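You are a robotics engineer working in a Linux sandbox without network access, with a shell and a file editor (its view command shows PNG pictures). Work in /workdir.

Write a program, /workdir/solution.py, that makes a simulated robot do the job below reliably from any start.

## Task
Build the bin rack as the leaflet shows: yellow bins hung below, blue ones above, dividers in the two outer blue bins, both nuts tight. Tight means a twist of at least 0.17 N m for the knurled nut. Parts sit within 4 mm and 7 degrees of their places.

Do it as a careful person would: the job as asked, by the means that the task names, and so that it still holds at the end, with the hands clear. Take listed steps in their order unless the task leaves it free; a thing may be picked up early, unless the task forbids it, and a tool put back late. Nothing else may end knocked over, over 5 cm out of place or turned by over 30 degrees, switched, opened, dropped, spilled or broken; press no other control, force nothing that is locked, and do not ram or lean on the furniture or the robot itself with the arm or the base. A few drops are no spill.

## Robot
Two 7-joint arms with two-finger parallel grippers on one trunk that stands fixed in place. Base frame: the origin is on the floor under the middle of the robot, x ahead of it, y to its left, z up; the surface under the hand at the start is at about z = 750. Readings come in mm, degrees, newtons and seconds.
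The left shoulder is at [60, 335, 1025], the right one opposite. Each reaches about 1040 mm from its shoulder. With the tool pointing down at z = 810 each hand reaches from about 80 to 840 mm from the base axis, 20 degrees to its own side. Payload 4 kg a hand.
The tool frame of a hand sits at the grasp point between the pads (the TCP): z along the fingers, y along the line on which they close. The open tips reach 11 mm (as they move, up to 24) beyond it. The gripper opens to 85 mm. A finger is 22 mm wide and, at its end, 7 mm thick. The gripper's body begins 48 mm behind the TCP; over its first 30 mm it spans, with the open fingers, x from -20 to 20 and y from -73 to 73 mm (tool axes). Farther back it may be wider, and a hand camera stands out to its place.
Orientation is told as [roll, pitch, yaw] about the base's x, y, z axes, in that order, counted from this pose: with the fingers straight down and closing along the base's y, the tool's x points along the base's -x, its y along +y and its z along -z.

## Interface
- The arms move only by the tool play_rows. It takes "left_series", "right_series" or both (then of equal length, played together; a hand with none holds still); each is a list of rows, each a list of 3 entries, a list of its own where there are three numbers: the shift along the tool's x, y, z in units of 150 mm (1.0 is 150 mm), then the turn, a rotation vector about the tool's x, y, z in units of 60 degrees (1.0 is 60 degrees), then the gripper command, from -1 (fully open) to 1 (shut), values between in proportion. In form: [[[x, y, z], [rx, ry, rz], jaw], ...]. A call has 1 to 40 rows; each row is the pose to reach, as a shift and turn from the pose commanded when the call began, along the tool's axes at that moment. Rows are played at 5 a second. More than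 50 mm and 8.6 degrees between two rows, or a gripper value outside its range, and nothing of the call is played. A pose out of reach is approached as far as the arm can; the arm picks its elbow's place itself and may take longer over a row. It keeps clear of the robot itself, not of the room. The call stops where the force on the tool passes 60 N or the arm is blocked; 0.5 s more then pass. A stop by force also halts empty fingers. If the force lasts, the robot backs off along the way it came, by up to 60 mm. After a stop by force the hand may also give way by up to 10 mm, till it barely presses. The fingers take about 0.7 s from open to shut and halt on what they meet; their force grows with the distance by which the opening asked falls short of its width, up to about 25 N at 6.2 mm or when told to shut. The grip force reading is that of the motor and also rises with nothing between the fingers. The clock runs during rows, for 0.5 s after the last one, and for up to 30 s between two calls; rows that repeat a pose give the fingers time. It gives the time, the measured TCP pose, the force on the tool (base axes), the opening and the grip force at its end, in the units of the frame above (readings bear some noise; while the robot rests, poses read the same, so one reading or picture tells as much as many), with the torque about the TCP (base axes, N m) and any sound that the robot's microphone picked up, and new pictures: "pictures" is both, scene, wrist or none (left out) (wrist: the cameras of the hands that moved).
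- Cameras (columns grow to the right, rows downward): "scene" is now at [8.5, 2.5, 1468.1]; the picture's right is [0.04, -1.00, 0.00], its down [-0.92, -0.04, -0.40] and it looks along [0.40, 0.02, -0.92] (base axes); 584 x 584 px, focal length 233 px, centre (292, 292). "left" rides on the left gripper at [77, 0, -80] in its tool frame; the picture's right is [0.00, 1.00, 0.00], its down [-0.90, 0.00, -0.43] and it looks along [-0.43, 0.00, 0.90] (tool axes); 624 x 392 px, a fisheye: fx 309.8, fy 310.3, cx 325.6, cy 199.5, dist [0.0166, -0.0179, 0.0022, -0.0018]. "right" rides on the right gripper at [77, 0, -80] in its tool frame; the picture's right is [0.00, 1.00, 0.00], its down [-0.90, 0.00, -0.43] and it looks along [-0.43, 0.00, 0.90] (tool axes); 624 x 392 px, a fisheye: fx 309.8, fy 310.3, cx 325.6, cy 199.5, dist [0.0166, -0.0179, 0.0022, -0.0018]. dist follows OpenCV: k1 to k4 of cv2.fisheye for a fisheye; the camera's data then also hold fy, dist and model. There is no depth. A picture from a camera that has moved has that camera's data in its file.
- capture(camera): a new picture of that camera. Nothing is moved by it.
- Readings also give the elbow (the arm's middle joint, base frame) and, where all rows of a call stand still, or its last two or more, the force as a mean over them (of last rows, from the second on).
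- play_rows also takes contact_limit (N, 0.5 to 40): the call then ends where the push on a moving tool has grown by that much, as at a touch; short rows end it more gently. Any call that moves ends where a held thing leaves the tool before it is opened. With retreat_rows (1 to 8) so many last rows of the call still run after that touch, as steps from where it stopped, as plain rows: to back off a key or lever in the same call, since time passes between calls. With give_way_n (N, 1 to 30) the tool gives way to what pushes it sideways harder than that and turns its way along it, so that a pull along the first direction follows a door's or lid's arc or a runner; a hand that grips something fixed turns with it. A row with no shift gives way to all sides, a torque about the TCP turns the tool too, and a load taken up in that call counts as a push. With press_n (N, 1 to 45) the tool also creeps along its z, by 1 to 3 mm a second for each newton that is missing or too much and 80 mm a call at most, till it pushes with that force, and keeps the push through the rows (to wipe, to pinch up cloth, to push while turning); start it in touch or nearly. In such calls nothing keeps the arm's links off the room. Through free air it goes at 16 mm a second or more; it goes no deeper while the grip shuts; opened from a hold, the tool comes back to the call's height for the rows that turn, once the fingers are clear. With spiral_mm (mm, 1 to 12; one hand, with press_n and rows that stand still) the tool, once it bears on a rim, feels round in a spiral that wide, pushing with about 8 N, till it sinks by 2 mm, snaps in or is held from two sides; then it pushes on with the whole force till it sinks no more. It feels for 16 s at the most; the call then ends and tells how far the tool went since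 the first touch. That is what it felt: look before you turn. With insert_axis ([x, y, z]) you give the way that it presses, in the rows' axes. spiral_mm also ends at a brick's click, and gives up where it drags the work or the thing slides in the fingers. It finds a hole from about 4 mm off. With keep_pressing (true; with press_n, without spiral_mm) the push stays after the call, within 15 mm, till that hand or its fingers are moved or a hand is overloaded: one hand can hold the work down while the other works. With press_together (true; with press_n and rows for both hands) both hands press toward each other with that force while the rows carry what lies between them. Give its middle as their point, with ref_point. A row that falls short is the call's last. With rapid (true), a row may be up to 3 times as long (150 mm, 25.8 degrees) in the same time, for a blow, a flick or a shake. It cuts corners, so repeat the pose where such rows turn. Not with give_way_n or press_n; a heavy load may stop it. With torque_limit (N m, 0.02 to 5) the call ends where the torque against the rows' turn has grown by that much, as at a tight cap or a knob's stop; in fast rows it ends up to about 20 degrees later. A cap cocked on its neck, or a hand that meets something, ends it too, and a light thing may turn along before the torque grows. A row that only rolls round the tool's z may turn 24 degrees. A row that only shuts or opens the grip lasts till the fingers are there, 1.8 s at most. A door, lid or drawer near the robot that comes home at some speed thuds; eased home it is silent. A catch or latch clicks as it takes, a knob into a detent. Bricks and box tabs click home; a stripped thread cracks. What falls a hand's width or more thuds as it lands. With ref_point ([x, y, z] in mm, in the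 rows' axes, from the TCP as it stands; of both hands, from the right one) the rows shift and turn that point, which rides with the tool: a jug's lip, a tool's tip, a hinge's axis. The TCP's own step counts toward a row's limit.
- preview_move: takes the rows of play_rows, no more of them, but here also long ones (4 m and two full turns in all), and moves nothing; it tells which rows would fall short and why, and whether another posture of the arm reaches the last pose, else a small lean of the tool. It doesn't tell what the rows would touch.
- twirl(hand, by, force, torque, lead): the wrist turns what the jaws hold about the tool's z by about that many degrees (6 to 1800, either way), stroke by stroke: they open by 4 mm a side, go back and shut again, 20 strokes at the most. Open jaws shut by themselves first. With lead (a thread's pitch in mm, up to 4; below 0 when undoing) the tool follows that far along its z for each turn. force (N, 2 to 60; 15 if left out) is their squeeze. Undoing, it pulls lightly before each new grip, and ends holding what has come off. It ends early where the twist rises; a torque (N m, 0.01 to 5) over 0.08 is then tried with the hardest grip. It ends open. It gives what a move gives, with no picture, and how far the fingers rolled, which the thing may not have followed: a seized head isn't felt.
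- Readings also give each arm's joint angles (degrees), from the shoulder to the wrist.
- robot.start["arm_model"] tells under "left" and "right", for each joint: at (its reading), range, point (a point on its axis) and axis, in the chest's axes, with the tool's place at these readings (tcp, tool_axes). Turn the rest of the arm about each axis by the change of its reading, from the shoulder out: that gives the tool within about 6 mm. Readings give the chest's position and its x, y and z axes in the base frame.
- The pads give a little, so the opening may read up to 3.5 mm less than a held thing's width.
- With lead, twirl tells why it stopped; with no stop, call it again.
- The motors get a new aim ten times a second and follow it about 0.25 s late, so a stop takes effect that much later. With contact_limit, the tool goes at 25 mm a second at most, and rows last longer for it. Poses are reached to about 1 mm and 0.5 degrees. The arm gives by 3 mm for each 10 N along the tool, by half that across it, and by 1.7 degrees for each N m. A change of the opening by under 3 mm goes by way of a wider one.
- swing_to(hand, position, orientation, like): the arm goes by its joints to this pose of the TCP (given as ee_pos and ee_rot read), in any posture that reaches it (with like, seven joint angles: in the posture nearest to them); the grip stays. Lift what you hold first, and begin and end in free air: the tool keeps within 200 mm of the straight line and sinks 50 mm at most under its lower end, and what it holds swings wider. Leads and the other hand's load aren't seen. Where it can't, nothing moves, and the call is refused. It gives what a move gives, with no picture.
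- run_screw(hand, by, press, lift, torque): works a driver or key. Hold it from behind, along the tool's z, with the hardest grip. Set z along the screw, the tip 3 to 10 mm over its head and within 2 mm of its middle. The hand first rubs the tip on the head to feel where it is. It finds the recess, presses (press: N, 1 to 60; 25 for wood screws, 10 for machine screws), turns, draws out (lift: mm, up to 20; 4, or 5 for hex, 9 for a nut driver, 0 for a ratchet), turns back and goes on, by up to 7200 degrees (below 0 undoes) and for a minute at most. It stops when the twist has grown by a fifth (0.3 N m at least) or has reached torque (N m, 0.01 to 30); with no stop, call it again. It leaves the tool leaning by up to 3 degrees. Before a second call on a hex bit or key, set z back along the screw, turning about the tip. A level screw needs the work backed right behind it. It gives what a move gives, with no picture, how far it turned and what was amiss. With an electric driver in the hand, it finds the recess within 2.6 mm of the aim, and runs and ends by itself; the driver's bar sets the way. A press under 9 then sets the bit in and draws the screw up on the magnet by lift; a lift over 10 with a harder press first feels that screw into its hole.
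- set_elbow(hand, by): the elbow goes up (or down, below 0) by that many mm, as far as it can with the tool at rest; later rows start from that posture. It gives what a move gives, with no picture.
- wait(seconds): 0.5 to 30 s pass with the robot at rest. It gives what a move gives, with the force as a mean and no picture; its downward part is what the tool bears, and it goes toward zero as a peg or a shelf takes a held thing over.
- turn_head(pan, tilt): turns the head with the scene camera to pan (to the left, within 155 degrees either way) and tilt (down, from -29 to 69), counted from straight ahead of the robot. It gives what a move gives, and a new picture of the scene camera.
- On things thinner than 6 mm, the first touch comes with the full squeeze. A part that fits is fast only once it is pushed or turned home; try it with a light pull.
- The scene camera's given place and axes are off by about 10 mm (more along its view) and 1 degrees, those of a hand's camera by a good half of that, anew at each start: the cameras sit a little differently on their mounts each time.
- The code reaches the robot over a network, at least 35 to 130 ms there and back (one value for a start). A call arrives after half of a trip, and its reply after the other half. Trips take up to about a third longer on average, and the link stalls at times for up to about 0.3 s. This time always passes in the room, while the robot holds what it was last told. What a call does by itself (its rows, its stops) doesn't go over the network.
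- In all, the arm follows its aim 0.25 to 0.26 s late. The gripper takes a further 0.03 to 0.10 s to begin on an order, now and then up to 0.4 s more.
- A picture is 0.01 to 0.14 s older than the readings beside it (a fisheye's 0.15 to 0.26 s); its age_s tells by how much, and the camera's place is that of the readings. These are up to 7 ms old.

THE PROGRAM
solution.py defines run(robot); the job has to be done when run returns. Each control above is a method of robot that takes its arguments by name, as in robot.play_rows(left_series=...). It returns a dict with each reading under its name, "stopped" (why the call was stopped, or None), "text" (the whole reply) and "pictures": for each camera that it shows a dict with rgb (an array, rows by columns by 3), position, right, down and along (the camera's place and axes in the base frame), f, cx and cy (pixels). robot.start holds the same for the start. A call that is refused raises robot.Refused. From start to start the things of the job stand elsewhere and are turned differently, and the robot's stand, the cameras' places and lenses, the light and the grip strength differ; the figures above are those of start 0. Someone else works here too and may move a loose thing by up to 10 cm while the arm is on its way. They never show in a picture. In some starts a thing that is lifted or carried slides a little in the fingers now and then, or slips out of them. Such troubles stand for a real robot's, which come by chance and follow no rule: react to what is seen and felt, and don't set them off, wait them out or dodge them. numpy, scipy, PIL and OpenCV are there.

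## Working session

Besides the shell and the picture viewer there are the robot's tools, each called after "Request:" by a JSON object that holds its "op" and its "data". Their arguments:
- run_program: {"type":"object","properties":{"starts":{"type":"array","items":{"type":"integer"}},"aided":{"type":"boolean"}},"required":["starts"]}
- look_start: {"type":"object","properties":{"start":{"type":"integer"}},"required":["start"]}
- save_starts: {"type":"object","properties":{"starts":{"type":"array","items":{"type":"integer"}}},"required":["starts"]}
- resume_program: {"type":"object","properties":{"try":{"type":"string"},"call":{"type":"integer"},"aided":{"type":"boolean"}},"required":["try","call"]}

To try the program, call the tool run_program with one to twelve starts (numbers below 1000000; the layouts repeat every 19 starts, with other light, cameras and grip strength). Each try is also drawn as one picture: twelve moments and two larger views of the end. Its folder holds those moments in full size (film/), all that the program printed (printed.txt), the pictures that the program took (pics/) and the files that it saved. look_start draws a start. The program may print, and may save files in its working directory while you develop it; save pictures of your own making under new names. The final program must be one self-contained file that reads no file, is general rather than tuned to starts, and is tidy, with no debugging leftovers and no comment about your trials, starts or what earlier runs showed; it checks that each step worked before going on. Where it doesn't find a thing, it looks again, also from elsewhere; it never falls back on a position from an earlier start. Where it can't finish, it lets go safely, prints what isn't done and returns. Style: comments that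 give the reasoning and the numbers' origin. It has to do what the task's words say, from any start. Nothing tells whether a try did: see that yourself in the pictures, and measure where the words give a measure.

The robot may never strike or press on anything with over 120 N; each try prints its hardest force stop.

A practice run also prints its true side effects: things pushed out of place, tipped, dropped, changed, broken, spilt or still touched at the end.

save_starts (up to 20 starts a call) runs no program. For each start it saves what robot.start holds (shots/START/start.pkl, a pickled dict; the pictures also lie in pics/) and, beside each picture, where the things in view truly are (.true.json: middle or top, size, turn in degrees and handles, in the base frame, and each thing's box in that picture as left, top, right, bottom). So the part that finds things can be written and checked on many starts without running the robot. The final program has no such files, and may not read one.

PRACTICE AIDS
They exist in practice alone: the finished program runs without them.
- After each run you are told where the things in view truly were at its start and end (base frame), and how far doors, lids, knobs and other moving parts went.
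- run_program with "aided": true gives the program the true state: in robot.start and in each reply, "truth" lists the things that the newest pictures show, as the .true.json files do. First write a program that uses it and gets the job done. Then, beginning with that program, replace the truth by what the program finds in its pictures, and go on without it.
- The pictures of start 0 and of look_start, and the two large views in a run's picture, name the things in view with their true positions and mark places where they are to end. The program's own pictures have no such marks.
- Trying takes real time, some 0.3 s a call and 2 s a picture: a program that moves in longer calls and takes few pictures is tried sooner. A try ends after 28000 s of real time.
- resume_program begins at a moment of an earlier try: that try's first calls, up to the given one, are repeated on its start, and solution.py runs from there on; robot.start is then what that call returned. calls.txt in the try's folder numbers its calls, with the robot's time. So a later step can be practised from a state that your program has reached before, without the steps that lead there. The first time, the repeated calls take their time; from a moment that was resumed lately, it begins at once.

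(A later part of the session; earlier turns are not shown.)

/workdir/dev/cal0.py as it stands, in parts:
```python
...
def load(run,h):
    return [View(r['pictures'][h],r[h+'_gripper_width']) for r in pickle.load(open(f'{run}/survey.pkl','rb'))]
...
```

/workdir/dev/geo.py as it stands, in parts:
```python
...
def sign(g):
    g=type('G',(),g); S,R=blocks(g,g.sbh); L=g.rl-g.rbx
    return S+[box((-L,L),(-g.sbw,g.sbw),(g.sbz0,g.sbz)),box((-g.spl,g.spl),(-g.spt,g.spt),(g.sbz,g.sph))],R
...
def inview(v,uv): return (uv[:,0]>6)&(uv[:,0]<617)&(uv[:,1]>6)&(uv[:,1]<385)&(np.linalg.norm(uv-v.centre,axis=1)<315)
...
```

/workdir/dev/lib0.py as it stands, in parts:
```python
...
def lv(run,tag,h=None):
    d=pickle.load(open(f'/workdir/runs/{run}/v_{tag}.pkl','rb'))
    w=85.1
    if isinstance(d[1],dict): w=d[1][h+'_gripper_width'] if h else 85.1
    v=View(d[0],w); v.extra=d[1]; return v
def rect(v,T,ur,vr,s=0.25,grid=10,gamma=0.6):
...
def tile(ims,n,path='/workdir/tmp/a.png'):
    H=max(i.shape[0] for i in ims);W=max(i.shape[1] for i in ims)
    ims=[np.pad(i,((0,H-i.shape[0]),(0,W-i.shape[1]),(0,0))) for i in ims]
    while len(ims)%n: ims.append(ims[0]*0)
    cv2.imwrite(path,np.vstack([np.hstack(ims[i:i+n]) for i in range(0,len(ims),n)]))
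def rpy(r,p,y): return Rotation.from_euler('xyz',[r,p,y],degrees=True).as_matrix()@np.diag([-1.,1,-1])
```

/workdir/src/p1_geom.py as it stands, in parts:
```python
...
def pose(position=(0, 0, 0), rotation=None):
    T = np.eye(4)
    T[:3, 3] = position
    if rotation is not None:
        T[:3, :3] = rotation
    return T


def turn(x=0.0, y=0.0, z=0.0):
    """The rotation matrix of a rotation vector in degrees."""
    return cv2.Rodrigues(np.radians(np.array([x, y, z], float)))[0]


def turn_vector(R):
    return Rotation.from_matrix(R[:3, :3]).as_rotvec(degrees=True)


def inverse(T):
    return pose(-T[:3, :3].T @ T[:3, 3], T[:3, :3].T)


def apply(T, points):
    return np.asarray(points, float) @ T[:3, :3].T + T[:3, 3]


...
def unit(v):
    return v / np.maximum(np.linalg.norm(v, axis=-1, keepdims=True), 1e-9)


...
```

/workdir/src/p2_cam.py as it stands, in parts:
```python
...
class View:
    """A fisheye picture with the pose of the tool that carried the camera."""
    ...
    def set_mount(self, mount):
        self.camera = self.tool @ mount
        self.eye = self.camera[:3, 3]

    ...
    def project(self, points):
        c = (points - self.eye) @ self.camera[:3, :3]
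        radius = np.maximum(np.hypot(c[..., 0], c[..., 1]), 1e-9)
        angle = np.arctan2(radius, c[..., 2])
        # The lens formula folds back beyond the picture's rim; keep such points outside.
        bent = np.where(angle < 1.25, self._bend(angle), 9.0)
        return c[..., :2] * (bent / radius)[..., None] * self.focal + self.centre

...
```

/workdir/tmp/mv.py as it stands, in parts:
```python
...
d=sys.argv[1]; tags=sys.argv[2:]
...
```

View /workdir/start0/pics/000_scene.png

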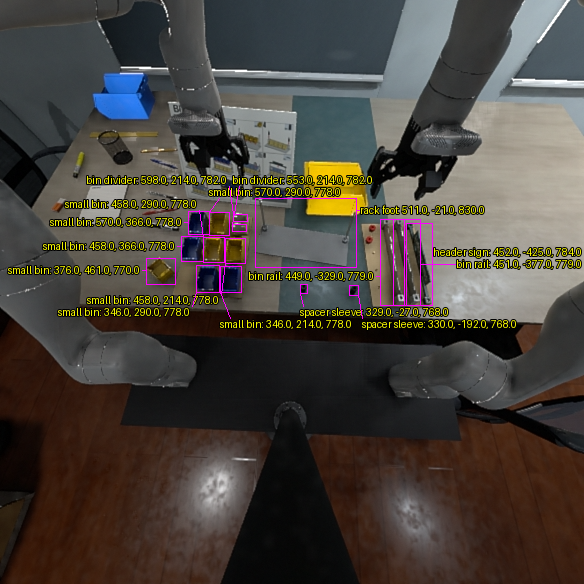

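```bash
cd /workdir; cat dev/fitgeo.py | head -95; cat tmp/mv.py; python -c "
import json;d=json.load(open('shots/0/pics/000_scene.true.json'));print(json.dumps(d)[:2500])"; python -c "
import pickle;d=pickle.load(open('shots/0/start.pkl','rb'));print(d.keys());import json;print(json.dumps(d['arm_model'])[:3000])"; python -c "
import pickle;g=pickle.load(open('tmp/geo.pkl','rb'));print(g if isinstance(g,dict) else g[0])"
```

```text
from geo import *
# joint fit of dimensions, mounts and part poses on the close views of one start
truth=json.load(open('shots/0/pics/000_scene.true.json'))['things']
NM={'small bin':'bin','bin rail':'rail','header sign':'sign','rack foot':'foot','spacer sleeve':'sleeve','bin divider':'divider'}
objs=[]
for o in truth:
    k=NM[o['name']]; T=pose([*o['centre'][:2],o['foot_top_z'][0]],turn(z=o['yaw']))
    if k=='foot': T=T@pose([0,45,0])
    objs.append([k,T])
objs+=[['nut',pose([586,-258,758])],['nut',pose([530,-250,758])]]
views=[]
for run,tags,h in(('003_start0',[f'bin{i}' for i in range(6)],0),('005_start0',[f'l{i}' for i in(0,1,2,4,5,6,7,8)],0),('005_start0',[f'r{i}' for i in(0,1,2,3,4,11,12,13,14,15,16,17)],1),('008_start0',[f'r{i}' for i in(0,1,2,3,4,5,9,10,11,12)],1)):
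    for t in tags: v=lv(run,t); v.h=h; v.tag=run[:3]+t; v.pad=True; views.append(v)
for h,n in enumerate(('left','right')):
    for j in(-1,-0.6,-0.2,0.2,0.6): v=lv('008_start0',f'f{n}{j}',n); v.h=h; v.tag=f'f{n}{j}'; views.append(v)
for v in views: prep(v); v.tool0=v.tool.copy()
mounts=[MOUNT@pose([-1.2,4.8,3.5],turn(.1,-.4,.26)),MOUNT@pose([2.8,-3.6,3.8],turn(-.25,-.47,-.05))]
def sync():
    for v in views: v.set_mount(mounts[v.h])
sync()
for k,(n,u) in zip((-2,-1),(('005r13',(400,1815-1530)),('005r13',(532,1778-1530)))):
    v=[v for v in views if v.tag==n][0]; p=v.on_plane([623-u[0]/1.3,391-u[1]/1.3],778); objs[k][1]=pose([p[0],p[1],758])
FREE=[k for k in G if k not in('ht','hlt','sbz0','padl')]
def pts(mk,g,ref):
    S,R=mk(g); E=[e for s in S for e in s.edges]+list(R)
    if ref is None: return E
    out=[]
    for (p,q,_,_),(p0,q0,_,_) in zip(E,ref):
        c=max(1,round(np.linalg.norm(q0-p0)/2.5)); out.append(p+(q-p)*((np.arange(c)+.5)/c)[:,None])
    return np.vstack(out)
def build(mk):
    sh=Shape(*mk(G)); ref=pts(mk,G,None); p0=pts(mk,G,ref); D={}
    for i,k in enumerate(FREE):
        d=(pts(mk,{**G,k:G[k]+0.01},ref)-p0)[sh.keep]/0.01
        if abs(d).max()>1e-6: D[i]=d
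    return sh,D
G0=dict(G)
nG=len(FREE); nO=len(objs); nV=len(views); N=nG+12+6*nO+6*nV
vx=np.zeros((nV,6))
for it,(reach,sig,geo) in enumerate([(8,4,0),(8,3,0),(6,2,0),(5,1.5,1),(4,1,1),(4,0.8,1),(3,0.7,1),(3,0.6,1),(3,0.6,1),(3,0.6,1)]):
    SH={k:build(m) for k,m in MK.items()}; H=np.zeros((N,N)); b=np.zeros(N); st={}
    for vi,v in enumerate(views):
        v.draw=[]; fing=fingers(v.opening); items=[(oi,k,T,*SH[k]) for oi,(k,T) in enumerate(objs) if np.linalg.norm(T[:3,3]-v.eye)<330+(100 if k in('rail','sign','foot') else 0) and v.tag[0]!='f' and not(k=='sleeve' and v.tag[:3]=='005')]
        items.append((-1,'pad',v.tool,*build(lambda g:pads(g,v.opening))))
        for oi,k,T,sh,D in items:
            oth=[(SH[k2][0],T2,0.5) for j,(k2,T2) in enumerate(objs) if j!=oi and k2!='foot']+[(fing,v.tool,2)] if oi>=0 else [(fingers(v.opening,False),v.tool,-0.2)]
            idx,sil=seen(v,sh,T,oth)
            if k=='pad': m=sil&(sh.points[idx,2]>tipz(G,v.opening)-30)&(abs(sh.points[idx,1])<v.opening/2+6); idx,sil=idx[m],sil[m]
            if k=='divider': m=sh.points[idx,2]>12; idx,sil=idx[m],sil[m]
            if len(idx)<5: continue
            P=apply(T,sh.points[idx]); uv,n,o,s=measure(v,P,sh.tangents[idx]@T[:3,:3].T,reach+(4 if k=='pad' and it<3 else 0))
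            w=np.minimum(s,0.15)/0.15*np.exp(-o*o/2/sig**2); W=w.sum(1)+0.1; r=(w*o).sum(1)/(w.sum(1)+1e-9); wt=w.sum(1)/W*np.where(sil,1,0.4)*np.minimum(1,sh.lengths[idx]/2.5)
            Jp=np.stack([((v.project(P+e*0.01)-uv)*n).sum(1)/0.01 for e in np.eye(3)],1)
            cols=[];J=[]
            for i,d in D.items(): cols.append(i); J.append((Jp*(d[idx]@T[:3,:3].T)).sum(1)*geo)
            def six(c,R,sgn,base):
                M=np.c_[Jp@R,np.radians(np.cross(P-c,Jp))@R]*sgn
                for q in range(6): cols.append(base+q); J.append(M[:,q])
            six(v.eye,v.camera[:3,:3],-1,nG+6*v.h)
            if oi>=0: six(T[:3,3],np.eye(3),1,nG+12+6*oi); six(v.tool[:3,3],np.eye(3),-1,nG+12+6*nO+6*vi)
            J=np.array(J).T; H[np.ix_(cols,cols)]+=J.T@(J*wt[:,None]); b[cols]+=J.T@(wt*r)
            v.draw.append((uv,wt,r)); st.setdefault(k,[]).append((wt,r))
    pr=np.zeros(N); cur=np.zeros(N)
    pr[:nG]=1/2.**2; cur[:nG]=[G[k]-G0[k] for k in FREE]
    for k in('bf','hy','bw','bh','ph','rtop','sph','slh','dth','fx'): pr[FREE.index(k)]=1/0.3**2
    pr[nG:nG+12]=1e-3
    for oi,(k,T) in enumerate(objs):
        o=nG+12+6*oi; pr[o:o+6]=[.1,.1,100,1e3,1e3,1e3 if k in('nut','sleeve') else .1]; cur[o+2]=T[2,3]-(750 if T[2,3]<754 else 758)
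        if k in('divider',): pr[o+3]=1
    pr[nG+12+6*nO:]=np.tile([1/.2**2]*3+[1/.06**2]*3,nV); cur[nG+12+6*nO:]=vx.ravel()
    H/=1.0**2; x=np.linalg.solve(H+np.diag(pr),b-pr*cur)*(1.3 if it>2 else 1.5)
    for i,k in enumerate(FREE): G[k]+=x[i]
    for h in(0,1): d=x[nG+6*h:][:6]; mounts[h]=mounts[h]@pose(d[:3],turn(*d[3:]))
    for oi,o in enumerate(objs): d=x[nG+12+6*oi:][:6]; o[1]=pose(o[1][:3,3]+d[:3],turn(*d[3:])@o[1][:3,:3])
    vx+=x[nG+12+6*nO:].reshape(-1,6)
    for v,d in zip(views,vx): v.tool=pose(v.tool0[:3,3]+d[:3],turn(*d[3:])@v.tool0[:3,:3])
    sync()
    print(it,{k:(round(float(np.concatenate([a for a,_ in l]).mean()),2),round(float(np.sqrt(np.average(np.concatenate([r for _,r in l])**2,weights=np.concatenate([a for a,_ in l])))),2)) for k,l in st.items()})
print({k:round(float(x),2) for k,x in G.items()})
for m in mounts: d=inverse(MOUNT)@m; print(d[:3,3],turn_vector(d))
for k,T in objs: print(k,(T@pose([0,-45 if k=='foot' else 0,0]))[:3,3],round(heading(T),2),end='; ')
print('view corr sd',vx.std(0),abs(vx).max(0))
pickle.dump((G,mounts,objs),open('tmp/geo.pkl','wb'))
def ov(tag,crop=None,z=2):
    v=[v for v in views if v.tag==tag][0]; im=cv2.resize((255*(v.rgb[...,::-1]/255.)**0.7).astype('u1'),None,fx=z,fy=z,interpolation=cv2.INTER_CUBIC)
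    for uv,wt,r in v.draw:
        for u,w in zip(uv,wt): cv2.circle(im,tuple(np.round(((u+.5)*z-.5)*16).astype(int)),14,(0,255,0) if w>0.15 else (0,0,255),-1,cv2.LINE_AA,4)
    return im[::-1,::-1][80:,150:1100]
tile([ov(t) for t in('003bin2','005l5','005r13','008r0')],2)
import sys,pickle,cv2,numpy as np
d=sys.argv[1]; tags=sys.argv[2:]
ims=[]
for t in tags:
    p=pickle.load(open(f'{d}/v_{t}.pkl','rb'))[0]
    im=cv2.resize(p['rgb'][::-1,::-1,::-1],None,fx=1.3,fy=1.3,interpolation=cv2.INTER_CUBIC)
    cv2.putText(im,t,(5,25),0,0.8,(0,0,255),2); ims.append(im)
if len(ims)%2: ims.append(ims[0]*0)
cv2.imwrite('tmp/a.png',np.vstack([np.hstack(ims[i:i+2]) for i in range(0,len(ims),2)]))
{"time_s": 0.0, "things": [{"name": "rack foot", "centre": [511.0, -21.0, 830.0], "size": [330.0, 130.0, 160.0], "yaw": -98.0, "tilt": 0, "foot_top_z": [750.0, 910.0], "box": [255, 198, 356, 267]}, {"name": "bin rail", "centre": [449.0, -329.0, 779.0], "size": [322.0, 18.0, 42.0], "yaw": 2.0, "tilt": 0, "foot_top_z": [758.0, 800.0], "box": [380, 219, 404, 305]}, {"name": "small bin", "centre": [376.0, 461.0, 770.0], "size": [54.0, 82.0, 40.0], "yaw": 141.0, "tilt": 0, "foot_top_z": [750.0, 790.0], "box": [146, 258, 175, 284]}, {"name": "small bin", "centre": [458.0, 290.0, 778.0], "size": [54.0, 82.0, 40.0], "yaw": -90.0, "tilt": 0, "foot_top_z": [758.0, 798.0], "box": [203, 237, 224, 262]}, {"name": "small bin", "centre": [458.0, 214.0, 778.0], "size": [54.0, 82.0, 40.0], "yaw": -90.0, "tilt": 0, "foot_top_z": [758.0, 798.0], "box": [225, 238, 245, 263]}, {"name": "small bin", "centre": [570.0, 290.0, 778.0], "size": [54.0, 82.0, 40.0], "yaw": -90.0, "tilt": 0, "foot_top_z": [758.0, 798.0], "box": [209, 212, 229, 235]}, {"name": "spacer sleeve", "centre": [329.0, -27.0, 768.0], "size": [20.0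, 19.0, 36.0], "yaw": 36.0, "tilt": 0, "foot_top_z": [750.0, 786.0], "box": [300, 284, 307, 293]}, {"name": "bin divider", "centre": [553.0, 214.0, 782.0], "size": [47.0, 3.0, 48.0], "yaw": -90.0, "tilt": 0, "foot_top_z": [758.0, 806.0], "box": [232, 224, 246, 231]}, {"name": "bin rail", "centre": [451.0, -377.0, 779.0], "size": [322.0, 18.0, 42.0], "yaw": 2.0, "tilt": 0, "foot_top_z": [758.0, 800.0], "box": [393, 219, 420, 305]}, {"name": "small bin", "centre": [346.0, 290.0, 778.0], "size": [54.0, 82.0, 40.0], "yaw": -90.0, "tilt": 0, "foot_top_z": [758.0, 798.0], "box": [196, 265, 219, 292]}, {"name": "small bin", "centre": [346.0, 214.0, 778.0], "size": [54.0, 82.0, 40.0], "yaw": -90.0, "tilt": 0, "foot_top_z": [758.0, 798.0], "box": [220, 266, 241, 292]}, {"name": "small bin", "centre": [458.0, 366.0, 778.0], "size": [54.0, 82.0, 40.0], "yaw": -90.0, "tilt": 0, "foot_top_z": [758.0, 798.0], "box": [181, 236, 203, 261]}, {"name": "small bin", "centre": [570.0, 366.0, 778.0], "size": [54.0, 82.0, 40.0], "yaw": -90.0, "tilt": 0, "foot_top_z": [758.0, 798.0], "box": [188, 211, 209, 234]}, {"name": "spacer sleeve", "centre": [330.0, -192.0, 768.0], "size": [20.0, 19.0, 36.0], "yaw": -146.0, "tilt": 0, "foot_top_z": [750.0, 786.0], "box": [349, 285, 358, 295]}, {"name": "bin divider", "centre": [598.0, 214.0, 782.0], "size": [47.0, 3.0, 48.0], "yaw": -90.0, "tilt": 0, "
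dict_keys(['stopped', 'text', 'time_s', 'left_ee_pos', 'left_ee_rot', 'left_force', 'left_moment', 'left_gripper_width', 'left_grip_force', 'left_joint angles', 'left_elbow', 'right_ee_pos', 'right_ee_rot', 'right_force', 'right_moment', 'right_gripper_width', 'right_grip_force', 'right_joint angles', 'right_elbow', 'chest position', 'chest axes', 'head pan, tilt', 'pictures', 'arm_model'])
{"left": {"at": [-4.84, 25.81, -34.76, 76.6, 14.51, 81.95, 150.77], "range": [[-175.0, 175.0], [-126.0, 126.0], [-175.0, 175.0], [2.0, 145.0], [-175.0, 175.0], [-117.0, 117.0], [-175.0, 175.0]], "point": [[60.0, 330.0, -128.4], [59.5, 335.4, 0.0], [150.3, 349.4, 189.4], [238.7, 351.7, 380.4], [416.1, 245.4, 352.9], [507.5, 194.0, 338.2], [507.5, 193.8, 170.7]], "axis": [[0.0, 0.0, -1.0], [-0.0843, 0.9964, 0.0], [0.4339, 0.0367, 0.9002], [0.4422, 0.8619, -0.2483], [0.8642, -0.4835, -0.1393], [0.4882, 0.8727, -0.0002], [0.0006, -0.0006, -1.0]], "slides": [false, false, false, false, false, false, false], "tcp": [507.6, 193.7, 28.7], "tool_axes": [[-1.0, -0.0002, -0.0006], [-0.0002, 1.0, -0.0006], [0.0006, -0.0006, -1.0]]}, "right": {"at": [-32.22, 20.77, -73.02, 86.07, 19.85, 87.7, 139.48], "range": [[-175.0, 175.0], [-126.0, 126.0], [-175.0, 175.0], [2.0, 145.0], [-175.0, 175.0], [-117.0, 117.0], [-175.0, 175.0]], "point": [[60.0, -330.0, -128.4], [57.1, -334.5, 0.0], [116.9, -379.7, 196.7], [176.1, -414.9, 395.6], [330.7, -275.0, 389.6], [411.0, -206.1, 385.4], [411.0, -205.9, 217.9]], "axis": [[0.0, 0.0, 1.0], [0.5331, 0.846, 0.0], [-0.3, 0.1891, -0.935], [-0.6008, 0.7239, 0.3391], [-0.7598, -0.649, 0.0393], [-0.6495, 0.7603, -0.0001], [-0.0007, -0.0004, 1.0]], "slides": [false, false, false, false, false, false, false], "tcp": [411.1, -205.8, 75.9], "tool_axes": [[-1.0, 0.0002, -0.0007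], [0.0002, 1.0, 0.0004], [0.0007, 0.0004, -1.0]]}}
{'bw': np.float64(26.865749391819918), 'bb': np.float64(33.72573427233102), 'bf': np.float64(-40.63296310553117), 'bh': np.float64(39.22277695557326), 'bt': np.float64(2.7041043060758967), 'bfl': np.float64(21.01737710930356), 'bfc': np.float64(10.296637665177796), 'bcy': np.float64(-31.8368291392127), 'bsy': np.float64(-20.647366363834355), 'hw': np.float64(19.886269860495048), 'hy': np.float64(40.63594477002176), 'ht': 2.4, 'hl': np.float64(26.430254091718158), 'hlt': 2.4, 'sy': np.float64(-1.8384610015431364), 'sg': np.float64(2.0427818059131315), 'rw': np.float64(3.639242214842459), 'rp': np.float64(3.010177164349994), 'rh': np.float64(35.16371969129325), 'rl': np.float64(149.91489145460116), 'rbx': np.float64(10.820130640649255), 'rby': np.float64(8.844180989637954), 'rbh': np.float64(35.50556417092217), 'rt': np.float64(1.6131630925955123), 'rn': np.float64(35.53493516733767), 'rtop': np.float64(41.575785221563564), 'np_': np.float64(68.02859000248715), 'nb': np.float64(21.17331825065548), 'nt': np.float64(23.965767535824273), 'te': np.float64(135.90179307261886), 'te2': np.float64(138.67796566455908), 'hx': np.float64(5.391115896979328), 'hy_': np.float64(4.478440376784756), 'sbh': np.float64(17.081312300924623), 'sbw': np.float64(3.9810293225122977), 'sbz': np.float64(8.105070587550875), 'sbz0': 0, 'spl': np.float64(99.53637383579222), 'spt': np.float64(1.786057724434566), 'sph': np.float64(50.87010021437237), 'fx': np.float64(164.87955434687254), 'fy0': np.float64(-109.04532895856693), 'fy1': np.float64(20.91395177591785), 'ft': np.float64(4.4770996780101795), 'cr': np.float64(8.781789406577747), 'ch': np.float64(11.116502334606775), 'pr': np.float64(3.8387884065772093), 'ph': np.float64(159.51457255195908), 'pl':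 np.float64(149.84258488866402), 'slr': np.float64(9.768622985739588), 'slh': np.float64(35.611048870980554), 'slhole': np.float64(4.914911794657185), 'nr': np.float64(12.006049543884208), 'nh': np.float64(20.258646017899732), 'nh0': np.float64(9.663148305752976), 'nr0': np.float64(7.858713638398042), 'nhole': np.float64(3.9449856583924356), 'dw': np.float64(23.14259340517871), 'dt': np.float64(1.3782278970844215), 'dh': np.float64(33.917421185699986), 'dtw': np.float64(10.815998831251093), 'dth': np.float64(46.9465265863627), 'padx': np.float64(10.710712215085092), 'padt': np.float64(6.997657982989928), 'padl': 37.5, 'tip': np.float64(11.01261675097244), 'pady': np.float64(0.1791098136454358), 'l0': np.float64(5.5533294057328035)}
```

```bash
cd /workdir; python - <<'E'
import pickle,cv2,numpy as np
S=pickle.load(open('runs/007_start11/survey.pkl','rb'))
ims=[]
for r in S[:9:2]:
    ims.append(np.hstack([r['pictures'][h]['rgb'][...,::-1] for h in('left','right')]))
    print(r['left_ee_pos'],r['left_ee_rot'],r['right_ee_pos'],r['right_ee_rot'])
cv2.imwrite('tmp/a.png',np.vstack(ims[:4]))
E
```

```text
[455.0, 355.6, 1059.1] [0.0, 10.1, 24.9] [456.5, -354.1, 1056.5] [-0.2, 10.1, -25.0]
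[703.1, 350.5, 1066.3] [0.0, 0.5, 27.4] [702.4, -350.8, 1065.9] [0.1, 0.6, -27.4]
[480.8, 196.1, 1033.6] [0.2, 15.3, 90.1] [478.9, -195.2, 1034.0] [-0.3, 15.1, -90.1]
[678.2, 303.2, 1062.1] [0.4, -4.9, 179.9] [677.3, -298.7, 1055.0] [0.1, -5.2, -179.8]
[559.9, 269.2, 1029.4] [0.1, 10.0, -90.1] [559.9, -268.8, 1028.4] [0.3, 10.2, 90.3]
```

View /workdir/tmp/a.png

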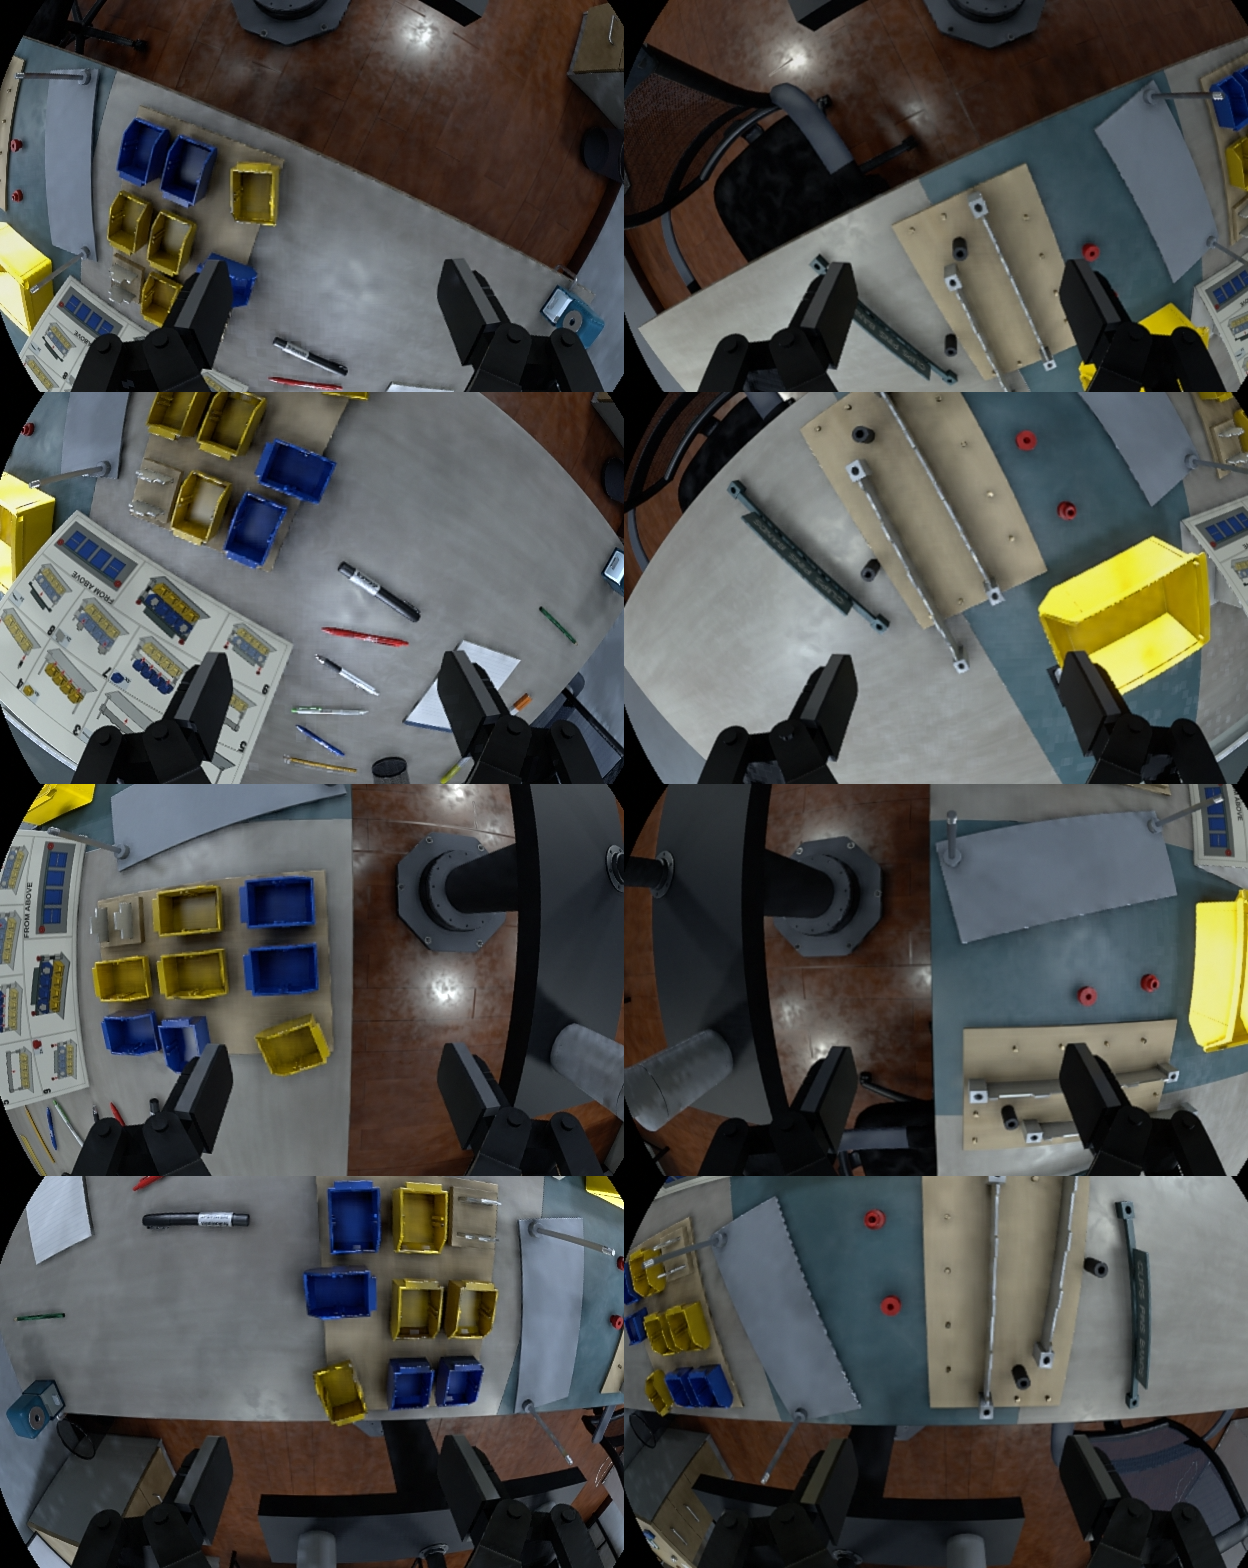

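```bash
cd /workdir; python - <<'E'
import pickle,cv2,numpy as np
ims=[]
for st in (0,3,11,18):
    S=pickle.load(open(f'runs/007_start{st}/survey.pkl','rb'))
    row=[]
    for r in S:
        im=r['pictures']['right']['rgb']; hsv=cv2.cvtColor(im,cv2.COLOR_RGB2HSV)
        m=((hsv[...,0]<6)|(hsv[...,0]>172))&(hsv[...,1]>150)&(hsv[...,2]>90)
        n,l,s,c=cv2.connectedComponentsWithStats(m.astype('u1'))
        for i in range(1,n):
            if 120<s[i,4]<900 and s[i,2]<36 and s[i,3]<36 and s[i,4]>0.5*s[i,2]*s[i,3]:
                row.append(cv2.resize(cv2.getRectSubPix(im,(36,36),tuple(map(float,c[i]))),None,fx=4,fy=4,interpolation=cv2.INTER_CUBIC)[...,::-1])
    row=(row+[np.zeros((144,144,3),'u1')]*10)[:10]; ims.append(np.hstack(row))
cv2.imwrite('tmp/a.png',np.vstack(ims))
E
```

```text
(no output)
```

View /workdir/tmp/a.png

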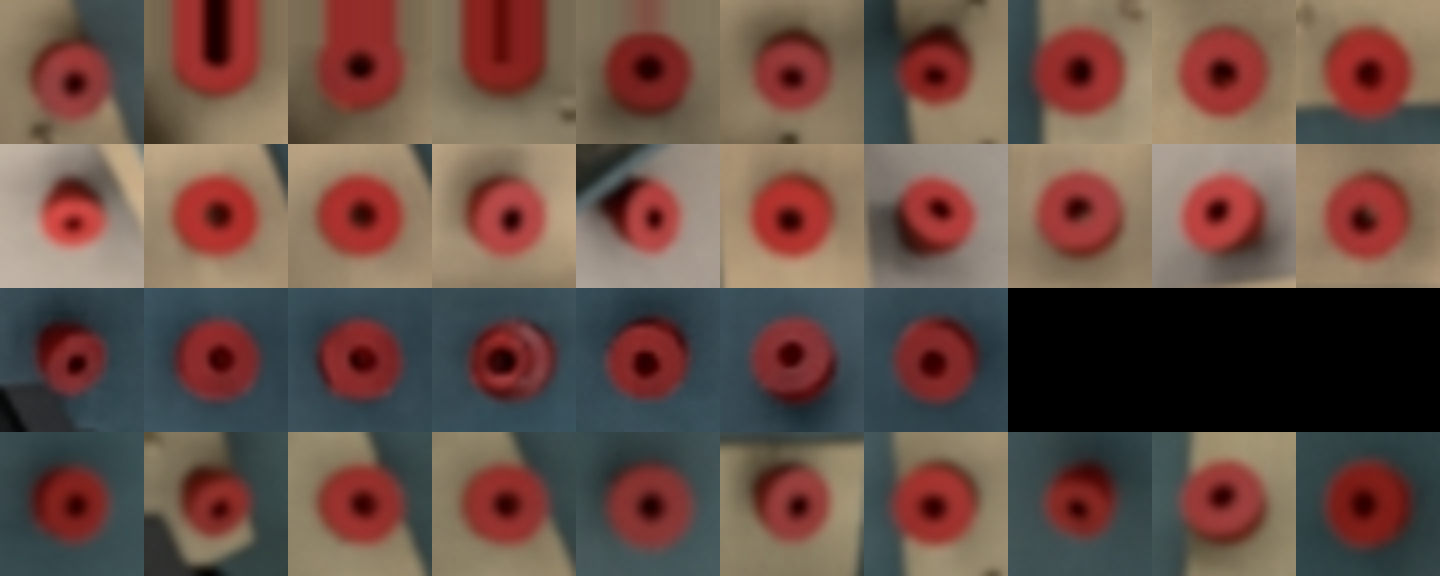

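```bash
cd /workdir; cat > /tmp/k.py <<'E'
import sys; sys.path.insert(0,'dev')
from lib0 import *
st=pickle.load(open('shots/0/start.pkl','rb'))
def chain(m,q):
    T=np.eye(4); out=[]
    for p,a,q0,qi in zip(m['point'],m['axis'],m['at'],q):
        p=np.array(p); a=unit(np.array(a)); out.append((apply(T,p),T[:3,:3]@a))
        R=turn(*(a*(qi-q0))); T=T@pose(p-R@p,R)
    return out,T@pose(m['tcp'],np.array(m['tool_axes']).T)
for h in('left','right'):
    o,T=chain(st['arm_model'][h],np.zeros(7))
    for p,a in o: print(p,a)
    print(T)
for s in range(19):
    d=pickle.load(open(f'shots/{s}/start.pkl','rb')); print(s,d['chest position'],d['chest axes'][0],d['left_joint angles'],d['right_joint angles'])
for s in (0,11):
  S=pickle.load(open(f'runs/007_start{s}/survey.pkl','rb'))
  for r in S:
    for h in('left','right'):
        R=rpy(*r[h+'_ee_rot']); W=np.array(r[h+'_ee_pos'])-309.5*R[:,2]; Sh=np.array([60,330 if h=='left' else -330,1025]); E=np.array(r[h+'_elbow'])
        u=unit(W-Sh); up=unit(UP-u*u[2]); sd=np.cross(up,u); e=E-Sh
        print(h[0],np.round(r[h+'_ee_pos']),np.round(r[h+'_ee_rot']),np.round(r[h+'_joint angles']),'sw %.0f'%np.degrees(np.arctan2(e@sd,e@up)),end=' | ')
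    print()
  break
E
python /tmp/k.py
```

```text
[  60.   330.  -128.4] [ 0.  0. -1.]
[ 59.96 335.42   0.  ] [0. 1. 0.]
[ 60.01 341.72 210.41] [ 0. -0.  1.]
[ 59.92 335.37 420.79] [ 0.  1. -0.]
[ 59.95 329.02 629.33] [-0.  0.  1.]
[ 59.9  328.8  735.21] [ 0.  1. -0.]
[ 59.92 328.66 902.71] [-0.  0.  1.]
[[  -1.     -0.     -0.     59.92]
 [   0.     -1.      0.    328.68]
 [  -0.      0.      1.   1044.71]
 [   0.      0.      0.      1.  ]]
[  60.  -330.  -128.4] [0. 0. 1.]
[  59.95 -335.35    0.  ] [-0.  1.  0.]
[  60.03 -341.71  210.4 ] [-0.  0. -1.]
[  59.95 -335.31  420.79] [ 0.  1. -0.]
[  59.92 -328.95  629.28] [-0. -0. -1.]
[  59.97 -328.71  735.18] [-0.  1. -0.]
[  59.99 -328.53  902.68] [-0. -0. -1.]
[[  -1.      0.      0.     60.01]
 [  -0.     -1.      0.   -328.57]
 [   0.      0.      1.   1044.68]
 [   0.      0.      0.      1.  ]]
0 [0.1, -0.1, 1024.8] [1.0, -0.0002, 0.0] [-4.8, 25.8, -34.8, 76.6, 14.5, 81.9, 150.8] [-32.2, 20.8, -73.0, 86.1, 19.8, 87.7, 139.5]
1 [0.0, -0.1, 1024.6] [1.0, -0.0002, 0.0] [5.2, 34.1, -33.3, 74.4, 18.4, 76.8, 141.9] [-39.8, 40.3, -83.3, 93.2, 40.4, 83.2, 132.9]
2 [0.0, 0.1, 1024.8] [1.0, -0.0002, 0.0] [-4.2, 20.0, -42.2, 86.3, 13.6, 78.9, 141.1] [-34.4, 34.1, -71.6, 90.9, 32.9, 79.0, 139.2]
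3 [0.1, -0.0, 1024.8] [1.0, -0.0002, 0.0] [-3.2, 30.0, -39.4, 74.7, 18.7, 81.7, 145.0] [-10.5, 31.7, -45.9, 83.5, 23.1, 74.4, 142.6]
4 [0.2, -0.0, 1024.7] [1.0, 0.0, 0.0] [-29.4, 37.0, -56.5, 80.3, 30.8, 78.8, 152.4] [-2.6, 18.6, -40.3, 80.6, 11.9, 85.1, 142.8]
5 [0.0, 0.0, 1024.8] [1.0, 0.0, 0.0] [1.2, 10.6, -23.2, 88.9, 4.2, 81.3, 155.3] [21.0, 22.5, -18.1, 72.0, 6.8, 86.5, 141.8]
6 [0.1, 0.2, 1024.7] [1.0, -0.0002, 0.0] [14.0, 21.4, -24.7, 77.6, 8.8, 82.9, 141.7] [-47.9, 34.3, -87.2, 88.6, 34.3, 89.6, 141.0]
7 [0.1, 0.1, 1024.6] [1.0, 0.0, 0.0] [-7.1, 25.5, -35.7, 79.9, 14.8, 79.3, 151.3] [-12.1, 16.1, -45.8, 86.4, 11.6, 82.3, 145.9]
8 [0.1, 0.0, 1024.8] [1.0, 0.0, 0.0] [-20.4, 20.0, -41.3, 85.2, 13.2, 79.8, 158.4] [-10.4, 32.9, -47.8, 82.7, 24.6, 75.2, 141.0]
9 [-0.0, 0.0, 1024.7] [1.0, -0.0002, 0.0] [-10.1, 18.8, -25.8, 90.8, 8.4, 72.4, 162.9] [-10.7, 30.5, -46.7, 80.2, 22.2, 78.7, 143.6]
10 [-0.0, -0.1, 1024.9] [1.0, -0.0002, 0.0] [-32.8, 42.7, -68.3, 80.1, 39.4, 83.1, 145.5] [-15.5, 28.4, -50.8, 78.1, 21.8, 83.4, 145.7]
11 [0.2, -0.0, 1024.9] [1.0, -0.0002, 0.0] [1.3, 30.4, -33.9, 74.7, 16.7, 79.8, 145.6] [-15.1, 15.5, -48.4, 85.4, 11.5, 84.3, 146.6]
12 [0.0, -0.1, 1024.8] [1.0, -0.0002, 0.0] [-8.5, 25.3, -38.0, 77.9, 15.4, 82.0, 151.1] [-3.6, 32.4, -41.1, 78.4, 21.0, 76.9, 142.4]
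13 [0.1, 0.1, 1024.8] [1.0, -0.0002, 0.0] [-7.9, 24.8, -34.3, 83.4, 14.1, 76.1, 152.6] [-31.1, 28.5, -67.4, 79.8, 26.2, 88.5, 145.7]
14 [0.2, 0.0, 1024.8] [1.0, -0.0002, 0.0] [-10.7, 25.3, -35.9, 87.9, 15.3, 71.8, 152.5] [-24.3, 32.6, -59.9, 89.0, 28.9, 75.1, 140.7]
15 [0.1, -0.0, 1024.7] [1.0, -0.0002, 0.0] [0.7, 17.9, -35.6, 80.3, 10.3, 85.1, 144.2] [-42.1, 31.9, -80.8, 84.7, 31.5, 89.7, 142.7]
16 [0.1, 0.1, 1024.9] [1.0, -0.0002, 0.0] [6.1, 34.7, -33.5, 73.1, 18.8, 77.6, 141.1] [-44.6, 39.8, -87.1, 93.7, 39.9, 85.2, 134.3]
17 [-0.0, -0.0, 1024.8] [1.0, -0.0002, 0.0] [-0.3, 32.9, -40.5, 72.3, 20.9, 82.1, 141.6] [-46.4, 39.5, -88.5, 93.9, 39.6, 86.0, 135.0]
18 [-0.0, 0.0, 1024.9] [1.0, -0.0002, 0.0] [-14.2, 23.5, -38.2, 87.2, 14.7, 74.3, 154.4] [7.2, 19.3, -30.6, 77.0, 9.7, 86.2, 143.0]
l [ 457.  355. 1057.] [-0. 10. 25.] [-25.  22. -28.  81.   5.  89. 152.] sw 14 | r [ 455. -357. 1057.] [  0.  10. -25.] [-43.  31. -62.  81.  20.  92. 138.] sw -34 | 
l [ 706.  363. 1068.] [-0. -0. 25.] [ -2.  59.  14.   4. -14. 116. 158.] sw 12 | r [ 706. -361. 1069.] [  0.  -0. -25.] [ -3.  60.  11.   2. -11. 117. 158.] sw -33 | 
l [ 706.  360. 1067.] [-0. -0. 26.] [ -3.  60.  14.   2. -14. 118. 157.] sw 25 | r [ 706. -351. 1066.] [  0.   0. -28.] [ -2.  60.  11.   2. -12. 117. 155.] sw -45 | 
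l [ 562.  462. 1039.] [ 0. 10. 90.] [ -8.  33.  24.  66. -22.  89. 120.] sw -13 | r [ 560. -461. 1039.] [  0.  10. -90.] [ -9.  32.  22.  66. -20.  88. 119.] sw 11 | 
l [ 479.  192. 1034.] [ 0. 15. 90.] [ 21.  17.  17.  91. -21.  73.  92.] sw -5 | r [ 480. -194. 1035.] [ -0.  15. -90.] [ 18.  17.  15.  90. -20.  73.  92.] sw 4 | 
l [ 455.  267. 1044.] [  0. -15. 135.] [34. 24. 30. 81. -2. 90. 40.] sw -12 | r [ 453. -268. 1042.] [   0.  -15. -135.] [33. 23. 27. 82. -1. 89. 39.] sw 12 | 
l [ 678.  299. 1059.] [  0.  -5. 180.] [  6.  57.  33.  13. -29. 117.   1.] sw -20 | r [ 676. -300. 1059.] [   0.   -5. -180.] [  7.  55.  30.  17. -25. 115.   2.] sw 23 | 
l [ 478.  301. 1018.] [ -0.  20. 180.] [ 44.   4.  42. 113.  -2.  44.  -1.] sw -3 | r [ 475. -301. 1019.] [ -0.  20. 180.] [ 41.   3.  38. 113.  -2.  45.  -2.] sw 2 | 
l [ 563.  268. 1029.] [  0.  10. -90.] [ 43.  37.  57.  72. -20.  84. -80.] sw -35 | r [ 561. -269. 1027.] [ 0. 10. 90.] [ 41.  35.  53.  73. -18.  83. -82.] sw 32 | 
```

```bash
cd /workdir; cat > /tmp/k.py <<'E'
import sys; sys.path.insert(0,'dev')
from geo import *
G,mounts,objs=pickle.load(open('tmp/geo.pkl','rb'))
T=[T for k,T in objs if k=='sign'][0]
cands=[]
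for run in('005_start0','008_start0'):
    for f in glob.glob(f'runs/{run}/v_r*.pkl'):
        t=f.split('v_')[-1][:-4]; v=lv(run,t); v.set_mount(mounts[1])
        for e in(-1,1):
            P=apply(T,[e*130,0,15]); uv=v.project(P[None]); l=apply(inverse(T),v.eye)-[e*130,0,15]
            if inview(v,uv)[0] and uv[0,1]<300: cands.append((abs(l[1])/np.linalg.norm(l)**2,run,t,e,l,v))
cands.sort(key=lambda c:-c[0])
ims=[]
for c in cands[:4]:
    print(c[:5]); s=np.sign(c[4][1])
    for y in (4,9):
        Tp=T@pose([0,s*y,0],turn(x=90))
        ims.append(rect(c[5],Tp,(85,170) if c[3]>0 else (-170,-85),(-6,58),0.15,5,0.45))
tile(ims[:6],2)
# offsets between camera-derived tool and ee
for s in (0,11):
  S=pickle.load(open(f'runs/007_start{s}/survey.pkl','rb'))
  for h in('left','right'):
    D=[]
    for r in S:
        v=View(r['pictures'][h],85); R=rpy(*r[h+'_ee_rot']); D.append(np.r_[v.tool[:3,3]-r[h+'_ee_pos'],turn_vector(v.tool[:3,:3]@R.T)])
    print(s,h,np.mean(D,0),np.std(D,0))
print({k:x for k,x in S[0]['pictures']['left'].items() if k!='rgb'})
E
python /tmp/k.py
```

```text
(np.float64(0.004052653760252236), '008_start0', 'r0', 1, array([  1.58, -77.98, 114.71]))
(np.float64(0.0040282347328104125), '005_start0', 'r11', -1, array([ 36.2 , 206.56,  85.45]))
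(np.float64(0.003629920995918048), '005_start0', 'r13', 1, array([ 74.78, 213.29,  87.6 ]))
(np.float64(0.0033750377831004556), '008_start0', 'r4', 1, array([107.95,  86.03,  80.22]))
0 left [ 0.28  0.02 -0.83 -0.05 -0.08  0.03] [0.12 0.1  0.17 0.03 0.03 0.02]
0 right [-1.16 -0.38 -0.15 -0.05 -0.08  0.01] [0.17 0.13 0.19 0.03 0.03 0.02]
11 left [-0.   -0.18 -0.89 -0.05  0.11 -0.04] [0.11 0.15 0.11 0.03 0.03 0.03]
11 right [-0.28  1.2  -0.16 -0.02  0.11 -0.06] [0.14 0.11 0.19 0.04 0.03 0.03]
{'position': array([ 399.3,  329.3, 1150.5]), 'right': array([-0.42,  0.91, -0.  ]), 'down': array([0.88, 0.41, 0.26]), 'along': array([ 0.24,  0.11, -0.96]), 'f': 309.8, 'cx': 325.6, 'cy': 199.5, 'fy': 310.3, 'dist': array([ 0.02, -0.02,  0.  , -0.  ]), 'model': 'fisheye', 'age_s': 0.207}
```

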